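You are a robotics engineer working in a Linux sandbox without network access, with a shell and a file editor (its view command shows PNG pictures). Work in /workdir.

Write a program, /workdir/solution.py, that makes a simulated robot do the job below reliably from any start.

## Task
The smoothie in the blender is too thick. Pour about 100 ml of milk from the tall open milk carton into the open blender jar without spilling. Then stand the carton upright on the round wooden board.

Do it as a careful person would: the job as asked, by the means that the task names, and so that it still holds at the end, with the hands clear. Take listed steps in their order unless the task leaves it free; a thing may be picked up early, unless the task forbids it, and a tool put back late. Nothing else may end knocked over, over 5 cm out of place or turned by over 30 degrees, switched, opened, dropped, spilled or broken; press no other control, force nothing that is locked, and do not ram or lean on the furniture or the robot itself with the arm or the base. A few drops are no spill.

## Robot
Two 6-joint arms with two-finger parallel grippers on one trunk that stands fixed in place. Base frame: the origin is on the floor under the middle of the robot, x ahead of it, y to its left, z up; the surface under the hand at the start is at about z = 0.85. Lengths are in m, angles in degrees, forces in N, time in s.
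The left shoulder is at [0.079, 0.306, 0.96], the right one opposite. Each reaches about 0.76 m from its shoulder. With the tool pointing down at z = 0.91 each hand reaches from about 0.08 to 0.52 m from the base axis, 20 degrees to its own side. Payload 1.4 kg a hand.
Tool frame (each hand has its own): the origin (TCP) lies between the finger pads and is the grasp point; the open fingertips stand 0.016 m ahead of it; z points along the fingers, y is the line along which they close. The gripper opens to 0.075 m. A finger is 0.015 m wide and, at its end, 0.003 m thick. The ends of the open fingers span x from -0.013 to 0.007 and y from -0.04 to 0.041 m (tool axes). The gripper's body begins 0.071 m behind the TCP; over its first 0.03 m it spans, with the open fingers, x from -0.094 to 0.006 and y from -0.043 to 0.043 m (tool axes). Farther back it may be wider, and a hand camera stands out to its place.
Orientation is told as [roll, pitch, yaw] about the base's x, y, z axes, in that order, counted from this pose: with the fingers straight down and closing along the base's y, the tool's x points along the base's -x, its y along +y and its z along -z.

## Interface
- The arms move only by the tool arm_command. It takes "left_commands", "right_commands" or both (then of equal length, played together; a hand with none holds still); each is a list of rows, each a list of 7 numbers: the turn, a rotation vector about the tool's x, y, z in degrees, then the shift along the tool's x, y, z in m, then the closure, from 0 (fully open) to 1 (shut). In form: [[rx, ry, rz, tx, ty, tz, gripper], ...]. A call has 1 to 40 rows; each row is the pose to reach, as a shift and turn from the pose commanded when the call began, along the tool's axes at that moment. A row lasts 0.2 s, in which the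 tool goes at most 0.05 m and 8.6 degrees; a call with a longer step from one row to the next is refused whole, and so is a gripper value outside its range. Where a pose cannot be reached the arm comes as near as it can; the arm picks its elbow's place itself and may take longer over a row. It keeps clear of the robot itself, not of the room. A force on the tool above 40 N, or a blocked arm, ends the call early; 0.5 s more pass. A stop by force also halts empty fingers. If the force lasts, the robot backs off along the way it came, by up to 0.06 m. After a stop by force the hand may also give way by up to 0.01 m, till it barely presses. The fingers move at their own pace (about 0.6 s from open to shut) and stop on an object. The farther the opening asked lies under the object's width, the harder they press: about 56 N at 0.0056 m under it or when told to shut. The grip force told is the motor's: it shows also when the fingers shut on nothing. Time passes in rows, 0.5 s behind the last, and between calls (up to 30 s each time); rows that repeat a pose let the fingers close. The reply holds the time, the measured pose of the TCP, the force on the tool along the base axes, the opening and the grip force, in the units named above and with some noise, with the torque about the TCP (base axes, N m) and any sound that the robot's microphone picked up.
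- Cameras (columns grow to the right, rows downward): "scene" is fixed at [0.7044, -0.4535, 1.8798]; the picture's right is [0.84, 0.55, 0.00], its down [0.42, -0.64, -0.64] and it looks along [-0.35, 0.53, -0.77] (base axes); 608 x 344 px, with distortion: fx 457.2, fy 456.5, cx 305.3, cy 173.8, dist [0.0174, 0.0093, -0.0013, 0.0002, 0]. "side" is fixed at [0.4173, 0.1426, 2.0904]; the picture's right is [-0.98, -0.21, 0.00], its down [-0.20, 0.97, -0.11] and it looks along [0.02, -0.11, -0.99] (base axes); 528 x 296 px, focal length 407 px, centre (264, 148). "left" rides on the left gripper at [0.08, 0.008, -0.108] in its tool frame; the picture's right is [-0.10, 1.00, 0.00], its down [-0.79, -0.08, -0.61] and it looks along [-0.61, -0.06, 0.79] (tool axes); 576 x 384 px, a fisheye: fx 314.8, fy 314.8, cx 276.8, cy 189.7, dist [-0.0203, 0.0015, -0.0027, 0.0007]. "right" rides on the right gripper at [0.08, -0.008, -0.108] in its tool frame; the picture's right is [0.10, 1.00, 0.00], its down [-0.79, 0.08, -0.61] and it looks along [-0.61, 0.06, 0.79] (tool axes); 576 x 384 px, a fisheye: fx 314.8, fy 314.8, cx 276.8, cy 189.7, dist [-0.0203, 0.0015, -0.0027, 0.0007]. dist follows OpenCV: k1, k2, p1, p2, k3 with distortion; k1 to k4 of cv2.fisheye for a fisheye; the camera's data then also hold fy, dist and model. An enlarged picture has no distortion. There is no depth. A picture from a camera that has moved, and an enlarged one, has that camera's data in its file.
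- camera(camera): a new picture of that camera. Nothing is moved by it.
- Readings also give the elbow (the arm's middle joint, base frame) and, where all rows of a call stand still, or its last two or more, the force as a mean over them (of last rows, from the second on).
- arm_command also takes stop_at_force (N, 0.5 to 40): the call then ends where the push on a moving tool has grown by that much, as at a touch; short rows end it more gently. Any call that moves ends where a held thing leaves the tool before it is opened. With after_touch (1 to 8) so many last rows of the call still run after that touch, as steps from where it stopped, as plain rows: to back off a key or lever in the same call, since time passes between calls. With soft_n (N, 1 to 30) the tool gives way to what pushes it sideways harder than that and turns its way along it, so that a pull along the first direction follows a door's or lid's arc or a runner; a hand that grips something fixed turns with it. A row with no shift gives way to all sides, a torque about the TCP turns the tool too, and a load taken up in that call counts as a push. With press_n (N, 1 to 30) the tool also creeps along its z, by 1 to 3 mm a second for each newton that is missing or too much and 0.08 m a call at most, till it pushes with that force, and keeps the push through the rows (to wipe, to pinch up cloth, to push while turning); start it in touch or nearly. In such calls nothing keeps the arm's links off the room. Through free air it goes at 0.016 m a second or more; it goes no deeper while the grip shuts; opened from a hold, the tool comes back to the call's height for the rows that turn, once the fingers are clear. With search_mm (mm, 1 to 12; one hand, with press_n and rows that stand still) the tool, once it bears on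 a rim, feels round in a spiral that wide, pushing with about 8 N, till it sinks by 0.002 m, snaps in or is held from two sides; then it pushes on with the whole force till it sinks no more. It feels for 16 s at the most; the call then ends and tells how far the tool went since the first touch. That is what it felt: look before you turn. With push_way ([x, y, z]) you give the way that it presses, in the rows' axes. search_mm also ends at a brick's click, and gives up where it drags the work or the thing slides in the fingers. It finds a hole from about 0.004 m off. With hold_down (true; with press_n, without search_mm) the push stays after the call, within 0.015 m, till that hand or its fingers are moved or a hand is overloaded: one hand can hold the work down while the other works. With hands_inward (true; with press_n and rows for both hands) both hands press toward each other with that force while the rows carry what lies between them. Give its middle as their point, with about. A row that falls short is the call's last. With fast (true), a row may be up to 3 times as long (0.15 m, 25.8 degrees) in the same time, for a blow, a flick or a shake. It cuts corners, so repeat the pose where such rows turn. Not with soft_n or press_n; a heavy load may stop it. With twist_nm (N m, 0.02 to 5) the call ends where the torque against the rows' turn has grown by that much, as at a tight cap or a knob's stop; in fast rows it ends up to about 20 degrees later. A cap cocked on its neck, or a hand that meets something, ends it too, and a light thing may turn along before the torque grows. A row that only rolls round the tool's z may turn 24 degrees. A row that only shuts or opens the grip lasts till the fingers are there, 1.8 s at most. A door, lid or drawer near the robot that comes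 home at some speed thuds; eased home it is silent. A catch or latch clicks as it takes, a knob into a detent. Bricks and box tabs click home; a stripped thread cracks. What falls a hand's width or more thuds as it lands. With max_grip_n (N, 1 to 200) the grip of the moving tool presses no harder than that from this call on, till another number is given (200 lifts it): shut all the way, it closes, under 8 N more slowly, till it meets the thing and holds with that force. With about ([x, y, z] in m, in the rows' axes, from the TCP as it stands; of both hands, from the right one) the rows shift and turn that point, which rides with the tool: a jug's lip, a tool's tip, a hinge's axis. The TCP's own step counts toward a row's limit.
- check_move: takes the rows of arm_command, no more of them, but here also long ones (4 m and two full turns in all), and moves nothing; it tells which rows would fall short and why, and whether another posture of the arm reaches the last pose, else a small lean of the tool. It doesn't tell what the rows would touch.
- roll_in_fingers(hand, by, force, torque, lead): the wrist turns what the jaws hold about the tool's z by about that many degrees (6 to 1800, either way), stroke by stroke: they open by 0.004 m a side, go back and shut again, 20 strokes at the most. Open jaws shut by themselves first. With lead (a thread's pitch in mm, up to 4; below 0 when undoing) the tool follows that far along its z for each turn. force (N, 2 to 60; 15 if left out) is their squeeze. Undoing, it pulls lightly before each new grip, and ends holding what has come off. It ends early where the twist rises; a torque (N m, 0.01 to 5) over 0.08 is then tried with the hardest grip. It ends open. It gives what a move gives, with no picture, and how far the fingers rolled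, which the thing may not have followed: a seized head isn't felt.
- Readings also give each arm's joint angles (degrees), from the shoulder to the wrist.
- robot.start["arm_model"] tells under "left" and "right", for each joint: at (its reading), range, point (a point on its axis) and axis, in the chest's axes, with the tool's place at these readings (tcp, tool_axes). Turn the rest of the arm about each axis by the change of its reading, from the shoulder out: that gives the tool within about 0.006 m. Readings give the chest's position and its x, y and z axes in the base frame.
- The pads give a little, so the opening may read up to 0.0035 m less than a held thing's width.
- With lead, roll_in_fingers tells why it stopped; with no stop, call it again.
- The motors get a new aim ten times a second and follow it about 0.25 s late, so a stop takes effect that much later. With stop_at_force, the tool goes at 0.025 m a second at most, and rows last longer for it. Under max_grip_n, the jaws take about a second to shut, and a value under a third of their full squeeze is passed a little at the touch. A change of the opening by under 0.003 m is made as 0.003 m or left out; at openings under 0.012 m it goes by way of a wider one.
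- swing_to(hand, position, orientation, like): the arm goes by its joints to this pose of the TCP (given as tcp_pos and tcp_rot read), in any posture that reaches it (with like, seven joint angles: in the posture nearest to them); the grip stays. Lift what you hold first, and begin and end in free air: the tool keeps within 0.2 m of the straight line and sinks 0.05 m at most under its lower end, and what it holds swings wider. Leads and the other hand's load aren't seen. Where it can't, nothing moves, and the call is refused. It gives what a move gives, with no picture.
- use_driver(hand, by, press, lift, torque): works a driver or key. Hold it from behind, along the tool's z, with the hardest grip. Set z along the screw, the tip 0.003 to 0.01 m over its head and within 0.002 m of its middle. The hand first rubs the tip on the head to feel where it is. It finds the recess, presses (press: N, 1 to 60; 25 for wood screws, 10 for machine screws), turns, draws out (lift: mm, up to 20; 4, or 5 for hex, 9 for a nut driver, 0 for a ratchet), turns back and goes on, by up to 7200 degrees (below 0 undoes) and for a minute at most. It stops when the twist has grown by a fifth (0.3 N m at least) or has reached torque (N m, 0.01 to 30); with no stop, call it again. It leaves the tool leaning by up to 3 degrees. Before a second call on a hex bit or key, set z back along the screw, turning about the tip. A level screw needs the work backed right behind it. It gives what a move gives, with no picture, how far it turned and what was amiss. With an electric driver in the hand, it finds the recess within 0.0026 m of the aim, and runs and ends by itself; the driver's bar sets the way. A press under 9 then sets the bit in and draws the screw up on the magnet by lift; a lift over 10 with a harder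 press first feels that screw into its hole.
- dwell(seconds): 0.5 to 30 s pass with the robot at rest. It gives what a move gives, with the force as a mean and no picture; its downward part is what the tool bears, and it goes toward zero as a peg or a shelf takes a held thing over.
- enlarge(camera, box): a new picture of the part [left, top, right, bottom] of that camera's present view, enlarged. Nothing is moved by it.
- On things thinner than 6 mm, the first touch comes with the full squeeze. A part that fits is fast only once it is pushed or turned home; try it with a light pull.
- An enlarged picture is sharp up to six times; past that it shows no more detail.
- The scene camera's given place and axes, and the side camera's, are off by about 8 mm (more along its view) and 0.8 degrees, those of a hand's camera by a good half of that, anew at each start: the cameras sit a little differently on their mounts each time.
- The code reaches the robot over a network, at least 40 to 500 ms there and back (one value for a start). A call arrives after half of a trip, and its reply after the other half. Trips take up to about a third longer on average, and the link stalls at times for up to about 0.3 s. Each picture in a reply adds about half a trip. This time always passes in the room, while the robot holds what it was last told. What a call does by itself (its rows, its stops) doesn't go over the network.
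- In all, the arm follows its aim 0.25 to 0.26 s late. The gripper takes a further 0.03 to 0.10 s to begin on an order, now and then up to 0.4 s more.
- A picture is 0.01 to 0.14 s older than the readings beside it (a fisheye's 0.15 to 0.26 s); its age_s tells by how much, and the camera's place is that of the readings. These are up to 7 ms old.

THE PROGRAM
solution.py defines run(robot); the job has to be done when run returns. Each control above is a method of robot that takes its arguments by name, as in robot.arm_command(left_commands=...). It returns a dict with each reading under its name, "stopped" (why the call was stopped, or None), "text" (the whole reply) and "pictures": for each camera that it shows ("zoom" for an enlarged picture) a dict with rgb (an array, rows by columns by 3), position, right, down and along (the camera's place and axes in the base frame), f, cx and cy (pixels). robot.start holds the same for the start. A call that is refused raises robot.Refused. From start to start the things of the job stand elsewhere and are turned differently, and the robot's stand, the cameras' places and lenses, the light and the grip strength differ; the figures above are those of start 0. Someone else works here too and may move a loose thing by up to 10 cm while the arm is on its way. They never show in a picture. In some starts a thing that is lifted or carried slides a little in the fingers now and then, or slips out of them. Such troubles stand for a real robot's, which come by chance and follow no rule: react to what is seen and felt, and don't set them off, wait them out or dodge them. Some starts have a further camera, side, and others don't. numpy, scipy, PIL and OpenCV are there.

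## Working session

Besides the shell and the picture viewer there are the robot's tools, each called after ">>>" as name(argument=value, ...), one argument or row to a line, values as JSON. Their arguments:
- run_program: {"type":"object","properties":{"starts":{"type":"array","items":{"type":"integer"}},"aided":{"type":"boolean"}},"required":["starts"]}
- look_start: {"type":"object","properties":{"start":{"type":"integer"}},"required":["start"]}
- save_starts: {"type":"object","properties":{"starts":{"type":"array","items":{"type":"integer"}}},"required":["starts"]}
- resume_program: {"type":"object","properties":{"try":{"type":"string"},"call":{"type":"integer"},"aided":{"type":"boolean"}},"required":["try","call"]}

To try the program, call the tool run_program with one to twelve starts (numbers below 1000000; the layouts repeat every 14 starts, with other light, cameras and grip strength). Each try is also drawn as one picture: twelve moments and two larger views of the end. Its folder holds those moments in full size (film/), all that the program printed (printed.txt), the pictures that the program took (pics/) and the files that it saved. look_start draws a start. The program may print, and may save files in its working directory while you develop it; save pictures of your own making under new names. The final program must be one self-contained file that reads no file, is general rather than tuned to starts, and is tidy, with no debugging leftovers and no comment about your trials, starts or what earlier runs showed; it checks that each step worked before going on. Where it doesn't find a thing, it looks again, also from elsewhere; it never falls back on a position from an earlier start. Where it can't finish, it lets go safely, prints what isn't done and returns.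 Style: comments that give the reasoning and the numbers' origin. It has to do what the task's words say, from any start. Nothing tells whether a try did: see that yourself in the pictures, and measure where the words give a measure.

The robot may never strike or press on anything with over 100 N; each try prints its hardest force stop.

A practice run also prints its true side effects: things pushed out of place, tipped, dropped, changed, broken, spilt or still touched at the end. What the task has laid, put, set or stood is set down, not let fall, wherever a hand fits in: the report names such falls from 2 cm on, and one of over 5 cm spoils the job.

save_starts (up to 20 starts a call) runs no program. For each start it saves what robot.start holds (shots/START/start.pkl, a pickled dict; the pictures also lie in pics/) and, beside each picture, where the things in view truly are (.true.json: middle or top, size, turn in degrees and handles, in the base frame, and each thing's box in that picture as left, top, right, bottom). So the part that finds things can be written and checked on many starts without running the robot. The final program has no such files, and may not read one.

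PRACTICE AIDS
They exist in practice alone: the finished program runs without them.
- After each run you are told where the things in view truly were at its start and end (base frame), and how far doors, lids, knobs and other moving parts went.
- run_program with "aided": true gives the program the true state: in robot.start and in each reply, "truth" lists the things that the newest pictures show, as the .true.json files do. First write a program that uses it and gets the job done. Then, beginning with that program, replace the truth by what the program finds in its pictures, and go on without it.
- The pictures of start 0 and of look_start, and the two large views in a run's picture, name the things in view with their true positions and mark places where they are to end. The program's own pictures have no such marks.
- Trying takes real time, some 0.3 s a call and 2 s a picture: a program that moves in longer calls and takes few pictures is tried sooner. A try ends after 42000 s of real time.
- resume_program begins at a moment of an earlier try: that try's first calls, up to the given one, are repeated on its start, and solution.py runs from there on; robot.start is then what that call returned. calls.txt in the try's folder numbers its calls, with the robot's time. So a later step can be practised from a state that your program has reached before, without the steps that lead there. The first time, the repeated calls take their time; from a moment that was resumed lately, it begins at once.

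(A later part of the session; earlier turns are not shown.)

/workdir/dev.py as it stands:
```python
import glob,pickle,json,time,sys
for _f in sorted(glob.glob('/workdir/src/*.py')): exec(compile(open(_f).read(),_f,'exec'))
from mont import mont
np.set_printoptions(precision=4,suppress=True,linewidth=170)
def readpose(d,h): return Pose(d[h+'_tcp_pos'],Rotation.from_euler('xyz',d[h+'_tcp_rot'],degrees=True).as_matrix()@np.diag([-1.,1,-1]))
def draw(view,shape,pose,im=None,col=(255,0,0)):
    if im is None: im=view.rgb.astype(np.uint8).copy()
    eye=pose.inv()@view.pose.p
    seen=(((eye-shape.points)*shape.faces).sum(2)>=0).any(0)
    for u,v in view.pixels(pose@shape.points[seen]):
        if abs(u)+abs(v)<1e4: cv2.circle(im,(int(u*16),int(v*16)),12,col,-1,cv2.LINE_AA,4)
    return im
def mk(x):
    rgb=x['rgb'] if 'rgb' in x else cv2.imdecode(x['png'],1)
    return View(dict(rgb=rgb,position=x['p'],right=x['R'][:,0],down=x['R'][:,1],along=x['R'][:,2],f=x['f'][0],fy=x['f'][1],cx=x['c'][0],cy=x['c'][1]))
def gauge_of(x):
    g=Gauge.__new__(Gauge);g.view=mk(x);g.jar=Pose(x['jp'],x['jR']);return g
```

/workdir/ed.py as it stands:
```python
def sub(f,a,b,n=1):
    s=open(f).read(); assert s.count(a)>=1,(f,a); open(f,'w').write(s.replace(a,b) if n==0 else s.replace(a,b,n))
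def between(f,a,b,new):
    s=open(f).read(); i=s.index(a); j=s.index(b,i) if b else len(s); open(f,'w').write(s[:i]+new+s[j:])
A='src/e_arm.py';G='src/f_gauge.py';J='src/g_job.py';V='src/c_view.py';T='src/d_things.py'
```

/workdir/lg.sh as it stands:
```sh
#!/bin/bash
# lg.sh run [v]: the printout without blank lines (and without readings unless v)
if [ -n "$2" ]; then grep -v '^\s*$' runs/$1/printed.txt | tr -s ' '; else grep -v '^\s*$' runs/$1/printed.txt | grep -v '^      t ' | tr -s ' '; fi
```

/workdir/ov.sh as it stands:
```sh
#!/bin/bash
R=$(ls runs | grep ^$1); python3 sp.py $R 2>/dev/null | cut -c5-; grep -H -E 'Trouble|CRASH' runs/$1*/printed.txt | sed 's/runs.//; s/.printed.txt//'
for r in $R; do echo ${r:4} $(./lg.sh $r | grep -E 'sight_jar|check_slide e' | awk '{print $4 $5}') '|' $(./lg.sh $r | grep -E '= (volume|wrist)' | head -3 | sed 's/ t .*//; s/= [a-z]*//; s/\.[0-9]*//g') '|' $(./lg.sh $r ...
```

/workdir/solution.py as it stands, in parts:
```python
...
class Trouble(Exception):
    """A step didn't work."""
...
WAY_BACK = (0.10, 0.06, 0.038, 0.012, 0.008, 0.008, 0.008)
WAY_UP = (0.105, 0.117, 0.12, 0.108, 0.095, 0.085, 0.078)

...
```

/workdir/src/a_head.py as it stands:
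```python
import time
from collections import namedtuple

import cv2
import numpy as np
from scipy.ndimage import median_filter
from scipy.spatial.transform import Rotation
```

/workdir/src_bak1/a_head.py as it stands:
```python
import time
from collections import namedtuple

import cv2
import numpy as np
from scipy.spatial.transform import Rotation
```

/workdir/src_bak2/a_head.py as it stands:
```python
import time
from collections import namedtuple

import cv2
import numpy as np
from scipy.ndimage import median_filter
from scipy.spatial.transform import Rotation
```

```bash
cd /workdir; export OMP_NUM_THREADS=1; python3 clr.py 025; grep -H -E 'Trouble|CRASH|WRONG' runs/025*/printed.txt | sed 's/runs.//; s/.printed.txt//'; for s in 21 7 4 12; do ./lg.sh 025_start$s | grep -E 'sight_carton' | head -3 | cut -d' ' -f4- | tr '\n' '|'; echo; done
```

```text
025_start12 17.213 T59 b47 l-2 u123 c29 | T64 b35 l-4 u112 c19 | T68 b26 l-6 u106 c14 |
025_start21 6.486 T60 b45 l9 u106 c17 | T64 b33 l25 u120 c34 | T68 b24 l24 u116 c31 |
025_start4 -13.015 T61 b40 l-8 u117 c22 | T65 b30 l-10 u109 c15 | T69 b20 l-9 u109 c16 |
025_start7 9.106 T59 b47 l12 u125 c34 | T64 b34 l11 u115 c25 | T68 b23 l10 u111 c22 |
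025_start12:WRONG [-0.022 -0.053  0.   ]
025_start21:WRONG [ 0.056 -0.053  0.   ]
025_start21:Trouble: the carton isn't where it was.
025_start4:WRONG [-0.01  -0.063  0.   ]
025_start7:WRONG [-0.033 -0.094  0.   ]
025_start7:Trouble: the carton isn't where it was.
e0.46 c0.49 [56.8 6.3 11.5] [ 1.1 -2.4 6.7]|e0.72 c1.00 [-1.5 20.1 11.8] [ 2.5 -2.5 1.9]|e0.66 c1.00 [-7.3 -4.3 -4.9] [ 0.4 0.3 -1.1]|
e0.35 c0.50 [62.1 27.5 4.1] [3.8 2.5 9.8]|e0.71 c1.00 [11.4 -7.7 10.6] [ 2.7 -3.3 3.5]|e0.68 c1.00 [-7. -6.8 -4.7] [ 0.4 0.3 -0.5]|
e0.55 c1.00 [13.6 43.1 3.8] [-1.6 1.3 4.1]|e0.52 c1.00 [ 0.6 -0.6 1. ] [ 0.1 0.9 -4. ]|e0.67 c1.00 [-12.1 -2.8 -0.1] [ 0.7 -1.6 -0.2]|
e0.65 c1.00 [28.5 14.8 20.1] [-0.3 -4.6 -2. ]|e0.65 c1.00 [0.4 7.2 4.3] [ 0.6 -1.4 0.4]|e0.63 c1.00 [-4.8 9.2 -0.5] [1.4 0.8 0.1]|
```

```bash
cd /workdir && ./lg.sh 025_start21 | grep -E '= (held|wrist)' | head -5;  ./lg.sh 025_start21 v | sed -n '/> check_slide/,/> leave_jar/p' | grep -E ' right |spout_miss \[' | sed 's/ F .*TRUE//' | cut -c1-140 | head -12; grep -h '= held' runs/02[25]*/printed.txt | awk 'NR%1==0' | tr -d '[]' | awk '{printf "%.0f/%.0f ", $3,$7}'
```

```text
= held [-3.247 -2.454 -0.595] [ 0.852 -1.376 0.195]
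= held [-2.288 -1.403 -0.01 ] [0.846 4.936 0.237]
= wrist [ 3.57 -0.196]
= held [-0.811 -0.66 0.434] [0.18 5.931 0.247]
= held [-0.811 -0.66 6.486] [0.18 5.931 0.247]
 t 90.7 right [ 0.663 -0.121 1.194] q [ 26.5 38.3 46.4 11.2 120.8 -38.6] [0.67, -0.115, 1.186] 44
= spout_miss [0.01 0.006 0. ] t 90.7
 t 92.4 right [ 0.664 -0.121 1.193] q [ 26.5 38.3 46.6 11.3 120.8 -38.6] [0.67, -0.115, 1.185] 44
= spout_miss [-0. -0.001 -0.001] t 92.4
 t 95.0 right [ 0.657 -0.08 1.219] q [ 32. 46.9 31.1 14. 127.6 -56.1] [0.665, -0.073, 1.21] 60
= spout_miss [ 0.009 -0.001 -0.015] t 95.0
 t 96.8 right [ 0.642 -0.084 1.236] q [ 32.5 42.7 34.7 14.3 127.7 -56.1] [0.651, -0.077, 1.227] 60
= spout_miss [-0.001 0.001 0.003] t 96.8
 t 98.7 right [ 0.64 -0.076 1.24 ] q [ 33.5 42. 37.3 10.2 128.5 -60.8] [0.648, -0.069, 1.231] 64
= spout_miss [-0.003 0. 0.004] t 98.7
 t 100.5 right [ 0.638 -0.072 1.243] q [ 34.2 41.9 38.8 7.3 129.3 -65.6] [0.647, -0.064, 1.234] 68
= spout_miss [-0.003 -0. 0.004] t 100.5
-1/2 -1/5 3/8 3/8 1/3 1/3 2/4 -3/0 -3/0 -1/3 -1/3 -3/1 -3/1 -1/4 -2/1 -2/2 -3/1 -3/1 -3/2 -3/2 -2/3 -6/-1 -4/2 -6/1 -6/1 -7/-0 -7/-0 -5/2 -1/-0 -0/2 2/3 2/3 5/6 5/6 5/5 -1/3 -4/-2 -3/-1 -2/-0 -2/-0 -0/-2 -0/-2 -2/-1 -0/2 -0/3 0/3 0/3 -3/-0 -3/-0 -1/3 -3/-1 -2/5 -1/6 -1/6 -0/7 -0/7 -4/4 -9/-0 -5/7 -8/3 -8/3 -10/2 -10/2 -7/4 -3/-1 -1/3 -1/4 -1/4 -1/4 -1/4 1/7 
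```

```bash
cd /workdir && cat src/*.py dbg.py > solution.py; python3 -c "import solution"
```

```text
(no output)
```

>>> run_program(
  starts=[21,7,2,9,4],
  aided=true,
)

```text
start 21: the program ran to its end; ended at 148 s after 109 calls; force stops 0; side effects: none; picture: runs/026_start21/film.png
truly, at the start (base frame, m): milk carton middle [0.396, -0.162, 0.966], turned 85.0 degrees; blender jar middle [0.637, 0.07, 1.068], turned -90.0 degrees; round wooden board middle [0.41, 0.25, 0.865], turned -90.0 degrees; blender cord middle [0.648, -0.482, 0.863]; tall glass middle [0.59, 0.48, 0.918], turned -90.0 degrees; plastic milk jug middle [0.611, 0.355, 0.925], turned 120.0 degrees; blender speed dial middle [0.567, 0.021, 0.89], turned to 0.0 degrees (shut 0.0, open 100.0); top drawer middle [0.508, 0.65, 0.728], slid to 0.0 (shut 0.0, open 0.475); spoon middle [0.62, 0.58, 0.859], turned 4.0 degrees; microwave door middle [0.801, -0.331, 0.984], turned to 0.0 degrees (shut 0.0, open 100.0); right cupboard door middle [0.309, -0.249, 0.481], turned to 0.0 degrees (shut 0.0, open 108.0); tall glass middle [0.71, 0.45, 0.918], turned -90.0 degrees; blender base middle [0.638, 0.069, 0.919], turned -90.0 degrees
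truly, at the end (base frame, m): milk carton middle [0.419, 0.253, 0.996], turned 148.0 degrees; blender jar middle [0.638, 0.07, 1.068], turned -90.0 degrees; round wooden board middle [0.41, 0.25, 0.865], turned -90.0 degrees
truly, parts that move: blender speed dial turns from 0 (shut) to 100 (open) degrees: 0 at the start, 0 to 0 on the way, 0 at the end; top drawer slides from 0 (shut) to 475 (open) mm: 0 at the start, 0 to 0 on the way, 0 at the end; microwave door turns from 0 (shut) to 100 (open) degrees: 0 at the start, 0 to 0 on the way, 0 at the end; right cupboard door turns from 0 (shut) to 108 (open) degrees: 0 at the start, 0 to 0 on the way, 0 at the end; pulse button slides from 0 (shut) to 3 (open) mm: -0 at the start, -0 to -0 on the way, -0 at the end; food processor dial turns from 0 (shut) to 60 (open) degrees: 0 at the start, 0 to 0 on the way, 0 at the end

start 7: the program ran to its end; ended at 177 s after 115 calls; force stops 0; side effects: none; picture: runs/026_start7/film.png
truly, at the start (base frame, m): milk carton middle [0.396, -0.162, 0.966], turned 85.0 degrees; blender jar middle [0.637, 0.07, 1.068], turned -90.0 degrees; round wooden board middle [0.41, 0.25, 0.865], turned -90.0 degrees; blender cord middle [0.648, -0.482, 0.863]; tall glass middle [0.59, 0.48, 0.918], turned -90.0 degrees; plastic milk jug middle [0.611, 0.355, 0.925], turned 120.0 degrees; blender speed dial middle [0.567, 0.021, 0.89], turned to 0.0 degrees (shut 0.0, open 100.0); top drawer middle [0.508, 0.65, 0.728], slid to 0.0 (shut 0.0, open 0.475); spoon middle [0.62, 0.58, 0.859], turned 4.0 degrees; microwave door middle [0.801, -0.331, 0.984], turned to 0.0 degrees (shut 0.0, open 100.0); right cupboard door middle [0.309, -0.249,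 0.481], turned to 0.0 degrees (shut 0.0, open 108.0); tall glass middle [0.71, 0.45, 0.918], turned -90.0 degrees; blender base middle [0.638, 0.069, 0.919], turned -90.0 degrees
truly, at the end (base frame, m): milk carton middle [0.396, 0.27, 0.996], turned 151.0 degrees; blender jar middle [0.637, 0.07, 1.068], turned -90.0 degrees; round wooden board middle [0.41, 0.25, 0.865], turned -90.0 degrees
truly, parts that move: blender speed dial turns from 0 (shut) to 100 (open) degrees: 0 at the start, 0 to 0 on the way, 0 at the end; top drawer slides from 0 (shut) to 475 (open) mm: 0 at the start, 0 to 0 on the way, 0 at the end; microwave door turns from 0 (shut) to 100 (open) degrees: 0 at the start, 0 to 0 on the way, 0 at the end; right cupboard door turns from 0 (shut) to 108 (open) degrees: 0 at the start, 0 to 0 on the way, 0 at the end; pulse button slides from 0 (shut) to 3 (open) mm: -0 at the start, -0 to -0 on the way, -0 at the end; food processor dial turns from 0 (shut) to 60 (open) degrees: 0 at the start, 0 to 0 on the way, 0 at the end; microwave turntable turns from 0 (shut) to 90 (open) degrees: 0 at the start, 0 to 0 on the way, 0 at the end; food processor drive coupling turns from 0 (shut) to 360 (open) degrees: -0 at the start, -0 to -0 on the way, -0 at the end

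start 2: the program ran to its end; ended at 142 s after 115 calls; force stops 0; side effects: none; picture: runs/026_start2/film.png
truly, at the start (base frame, m): milk carton middle [0.483, -0.265, 0.966], turned 37.0 degrees; blender jar middle [0.637, -0.03, 1.068], turned -90.0 degrees; round wooden board middle [0.41, 0.15, 0.865], turned -90.0 degrees; tall glass middle [0.59, 0.38, 0.918], turned -90.0 degrees; plastic milk jug middle [0.611, 0.255, 0.925], turned 120.0 degrees; blender cord middle [0.648, -0.582, 0.863]; top drawer middle [0.508, 0.55, 0.728], slid to 0.0 (shut 0.0, open 0.475); blender speed dial middle [0.567, -0.079, 0.89], turned to 0.0 degrees (shut 0.0, open 100.0); spoon middle [0.62, 0.48, 0.859], turned 4.0 degrees; tall glass middle [0.71, 0.35, 0.918], turned -90.0 degrees; right cupboard door middle [0.309, -0.349, 0.481], turned to 0.0 degrees (shut 0.0, open 108.0); second drawer middle [0.508, 0.55, 0.596], slid to 0.0 (shut 0.0, open 0.475); microwave door middle [0.801, -0.431, 0.984], turned to 0.0 degrees (shut 0.0, open 100.0)
truly, at the end (base frame, m): milk carton middle [0.397, 0.138, 0.996], turned 48.0 degrees; blender jar middle [0.638, -0.03, 1.068], turned -90.0 degrees; round wooden board middle [0.41, 0.15, 0.865], turned -90.0 degrees; tall glass middle [0.59, 0.38, 0.918], turned -90.0 degrees
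truly, parts that move: top drawer slides from 0 (shut) to 475 (open) mm: 0 at the start, 0 to 0 on the way, 0 at the end; blender speed dial turns from 0 (shut) to 100 (open) degrees: 0 at the start, 0 to 0 on the way, 0 at the end; right cupboard door turns from 0 (shut) to 108 (open) degrees: 0 at the start, 0 to 0 on the way, 0 at the end; second drawer slides from 0 (shut) to 475 (open) mm: 0 at the start, 0 to 0 on the way, 0 at the end; microwave door turns from 0 (shut) to 100 (open) degrees: 0 at the start, 0 to 0 on the way, 0 at the end; pulse button slides from 0 (shut) to 3 (open) mm: -0 at the start, -0 to -0 on the way, -0 at the end; food processor dial turns from 0 (shut) to 60 (open) degrees: 0 at the start, 0 to 0 on the way, 0 at the end

start 9: the program ran to its end; ended at 229 s after 165 calls; force stops 0; side effects: none; picture: runs/026_start9/film.png
truly, at the start (base frame, m): milk carton middle [0.455, -0.159, 0.966], turned 57.0 degrees; blender jar middle [0.687, -0.08, 1.068], turned -90.0 degrees; round wooden board middle [0.421, 0.049, 0.865], turned 176.0 degrees; tall glass middle [0.64, 0.33, 0.918], turned -90.0 degrees; blender speed dial middle [0.617, -0.129, 0.89], turned to 0.0 degrees (shut 0.0, open 100.0); plastic milk jug middle [0.661, 0.205, 0.925], turned 120.0 degrees; top drawer middle [0.558, 0.5, 0.728], slid to 0.0 (shut 0.0, open 0.475); spoon middle [0.67, 0.43, 0.859], turned 4.0 degrees; blender base middle [0.688, -0.081, 0.919], turned -90.0 degrees; tall glass middle [0.76, 0.3, 0.918], turned -90.0 degrees; second drawer middle [0.558, 0.5, 0.596], slid to 0.0 (shut 0.0, open 0.475); kitchen scale tare button middle [0.627, 0.631, 0.869], slid to -0.0 (shut 0.0, open 0.002); right cupboard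 door middle [0.359, -0.399, 0.481], turned to 0.0 degrees (shut 0.0, open 108.0); tall glass middle [0.83, 0.205, 0.918], turned -90.0 degrees; blender cord middle [0.698, -0.632, 0.863]
truly, at the end (base frame, m): milk carton middle [0.422, 0.055, 0.996], turned 45.0 degrees; blender jar middle [0.688, -0.08, 1.068], turned -90.0 degrees; round wooden board middle [0.421, 0.049, 0.865], turned 176.0 degrees
truly, parts that move: blender speed dial turns from 0 (shut) to 100 (open) degrees: 0 at the start, 0 to 0 on the way, 0 at the end; top drawer slides from 0 (shut) to 475 (open) mm: 0 at the start, 0 to 0 on the way, 0 at the end; second drawer slides from 0 (shut) to 475 (open) mm: 0 at the start, 0 to 0 on the way, 0 at the end; kitchen scale tare button slides from 0 (shut) to 2 (open) mm: -0 at the start, -0 to -0 on the way, -0 at the end; right cupboard door turns from 0 (shut) to 108 (open) degrees: 0 at the start, 0 to 0 on the way, 0 at the end; microwave door turns from 0 (shut) to 100 (open) degrees: 0 at the start, 0 to 0 on the way, 0 at the end; pulse button slides from 0 (shut) to 3 (open) mm: -0 at the start, -0 to -0 on the way, -0 at the end; food processor dial turns from 0 (shut) to 60 (open) degrees: 0 at the start, 0 to 0 on the way, 0 at the end

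start 4: the program ran to its end; ended at 144 s after 114 calls; force stops 0; side effects: none; picture: runs/026_start4/film.png
truly, at the start (base frame, m): milk carton middle [0.369, -0.202, 0.966], turned 4.0 degrees; blender jar middle [0.637, 0.02, 1.068], turned -90.0 degrees; round wooden board middle [0.41, 0.2, 0.865], turned -90.0 degrees; tall glass middle [0.59, 0.43, 0.918], turned -90.0 degrees; plastic milk jug middle [0.611, 0.305, 0.925], turned 120.0 degrees; top drawer middle [0.508, 0.6, 0.728], slid to 0.0 (shut 0.0, open 0.475); spoon middle [0.62, 0.53, 0.859], turned 4.0 degrees; blender speed dial middle [0.567, -0.029, 0.89], turned to 0.0 degrees (shut 0.0, open 100.0); tall glass middle [0.71, 0.4, 0.918], turned -90.0 degrees; blender cord middle [0.648, -0.532, 0.863]; second drawer middle [0.508, 0.6, 0.596], slid to 0.0 (shut 0.0, open 0.475); kitchen scale tare button middle [0.577, 0.731, 0.869], slid to -0.0 (shut 0.0, open 0.002); blender base middle [0.638, 0.019, 0.919], turned -90.0 degrees; tall glass middle [0.78, 0.305, 0.918], turned -90.0 degrees; right cupboard door middle [0.309, -0.299, 0.481], turned to 0.0 degrees (shut 0.0, open 108.0); microwave door middle [0.801, -0.381, 0.984], turned to 0.0 degrees (shut 0.0, open 100.0)
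truly, at the end (base frame, m): milk carton middle [0.415, 0.217, 0.996], turned 56.0 degrees; blender jar middle [0.638, 0.02, 1.068], turned -90.0 degrees; round wooden board middle [0.41, 0.2, 0.865], turned -90.0 degrees; tall glass middle [0.59, 0.43, 0.918], turned -90.0 degrees
truly, parts that move: top drawer slides from 0 (shut) to 475 (open) mm: 0 at the start, 0 to 0 on the way, 0 at the end; blender speed dial turns from 0 (shut) to 100 (open) degrees: 0 at the start, 0 to 0 on the way, 0 at the end; second drawer slides from 0 (shut) to 475 (open) mm: 0 at the start, 0 to 0 on the way, 0 at the end; kitchen scale tare button slides from 0 (shut) to 2 (open) mm: -0 at the start, -0 to -0 on the way, -0 at the end; right cupboard door turns from 0 (shut) to 108 (open) degrees: 0 at the start, 0 to 0 on the way, 0 at the end; microwave door turns from 0 (shut) to 100 (open) degrees: 0 at the start, 0 to 0 on the way, 0 at the end; pulse button slides from 0 (shut) to 3 (open) mm: -0 at the start, -0 to -0 on the way, -0 at the end; food processor dial turns from 0 (shut) to 60 (open) degrees: 0 at the start, 0 to 0 on the way, 0 at the end
```

```bash
cd /workdir && export OMP_NUM_THREADS=1; cat > po.sh <<'E'
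#!/bin/bash
for r in $(ls runs | grep ^$1); do echo == $r $(./lg.sh $r | grep -E 'Trouble|CRASH|About|Not done'); ./lg.sh $r | sed -n '/> let_flow/,/> leave_jar/p' | grep -E '> tip|volume|cut_off' | sed 's/> tip /T/; s/= volume \([0-9]*\)[.0-9]* t .*/\1/; s/> cut_off/CUT/' | tr '\n' ' '; echo; done
E
chmod +x po.sh; ./po.sh 026; sed -i 's/last+4/last+8/' clr.py; python3 clr.py 026
```

```text
== 026_start2 About 99 ml of milk went into the jar.
T68.8 351 T71.6 351 T73.8 351 T75.5 349 T76.9 351 T78.0 351 T79.0 349 T79.8 351 T80.6 342 T81.4 339 T82.2 351 T83.0 360 T83.9 368 T84.5 392 T84.8 402 T85.2 441 CUT T73.2 451 
== 026_start21 About 95 ml of milk went into the jar.
T62.0 351 T66.6 351 T70.0 351 T72.5 351 T74.5 351 T76.0 351 T77.3 337 T78.4 348 T79.3 344 T80.1 366 T80.9 398 T81.3 390 T81.6 417 CUT T69.6 449 
== 026_start4 About 107 ml of milk went into the jar.
T62.0 353 T66.6 353 T70.0 344 T72.5 344 T74.5 348 T76.0 371 T77.3 379 T78.0 392 T78.4 392 T79.0 411 T79.5 449 CUT T67.5 459 
== 026_start7 About 105 ml of milk went into the jar.
T62.8 355 T67.2 353 T70.4 355 T72.8 353 T74.7 353 T76.3 353 T77.5 353 T78.5 340 T79.4 355 T80.3 360 T81.1 373 T81.8 377 T82.5 394 T83.1 417 T83.6 453 CUT T71.6 459 
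== 026_start9 Trouble: the carton slides in the fingers instead of rising. About 102 ml of milk went into the jar.
T62.0 357 T66.6 357 T70.0 357 T72.5 359 T74.5 357 T76.0 357 T77.3 355 T78.4 348 T79.3 346 T80.1 359 T80.9 364 T81.7 385 T82.3 396 T82.8 417 T83.2 435 CUT T71.2 461 
026_start2 2.09 T60 b33 l-5 u119 c19 | T69 b10 l-5 u107 c11 | T77 b3 l-5 u94 c9 | T85 b-3 l-6 u82 c5 |
026_start21 7.106 T60 b47 l15 u117 c30 | T71 b19 l15 u104 c19 | T79 b16 l14 u87 c10 |
026_start4 3.715 T60 b31 l-13 u107 c6 | T70 b8 l3 u112 c18 | T78 b2 l0 u93 c10 |
026_start7 4.673 T61 b42 l3 u114 c22 | T71 b16 l3 u107 c18 | T79 b11 l1 u87 c7 |
026_start9 15.674 T61 b32 l0 u119 c22 | T71 b7 l1 u110 c17 | T79 b-0 l-3 u87 c4 |
```

```bash
cd /workdir && export OMP_NUM_THREADS=1; python3 - <<'E'
from ed import *
sub(J,"WAY_UP = (0.105, 0.117, 0.12, 0.108, 0.095, 0.085, 0.078)","WAY_UP = (0.105, 0.117, 0.12, 0.108, 0.099, 0.089, 0.082)")
sub('src/a_head.py',"import time\n",'''"""Pour about 100 ml of milk from the carton into the blender, then stand it on the board.

1. The carton, the jar and the board are found by fitting their outlines to pictures.
2. The left hand's camera is posted beside the jar as a gauge for its level.
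3. The right hand steers onto the carton by its own camera, grips it and weighs it.
4. It tips the carton step by step with the spout over the jar, while the gauge watches
   the spout and the level, and tips it back when the level has risen by 100 ml.
5. It lowers the carton onto the board till that bears it, lets go and draws back.

A step whose check fails raises Trouble. The carton is then stood down, both hands draw
back, and the work starts over from new pictures, counting the milk already poured.

Lengths are in metres and angles in degrees.
"""

import time
''')
E
cat src/*.py > solution.py; python3 -c "import solution"; awk 'length>104{print FILENAME": "FNR": "length}' solution.py; python3 - <<'E'
import ast,re
s=open('/workdir/solution.py').read();t=ast.parse(s)
names=[n.name for n in ast.walk(t) if isinstance(n,(ast.FunctionDef,ast.ClassDef))]+[x.id for n in t.body if isinstance(n,ast.Assign) for y in n.targets for x in ast.walk(y) if isinstance(x,ast.Name)]
print('unused',[n for n in names if len(re.findall(r'\b'+n+r'\b',s))<2])
E
grep -n -i -E 'start [0-9]|trial|debug|truth|open\(' solution.py; cp solution.py final_v1.py
```

```text
solution.py: 932: 105
unused ['__matmul__']
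271:            trial = crowd + 0.6 * (crowd[rng.permutation(n)] - crowd[rng.permutation(n)])
272:            trial += rng.uniform(0, 0.8, (n, 1)) * (leaders - crowd)
273:            new = merit(trial, blur)
275:            crowd[better], score[better] = trial[better], new[better]
```

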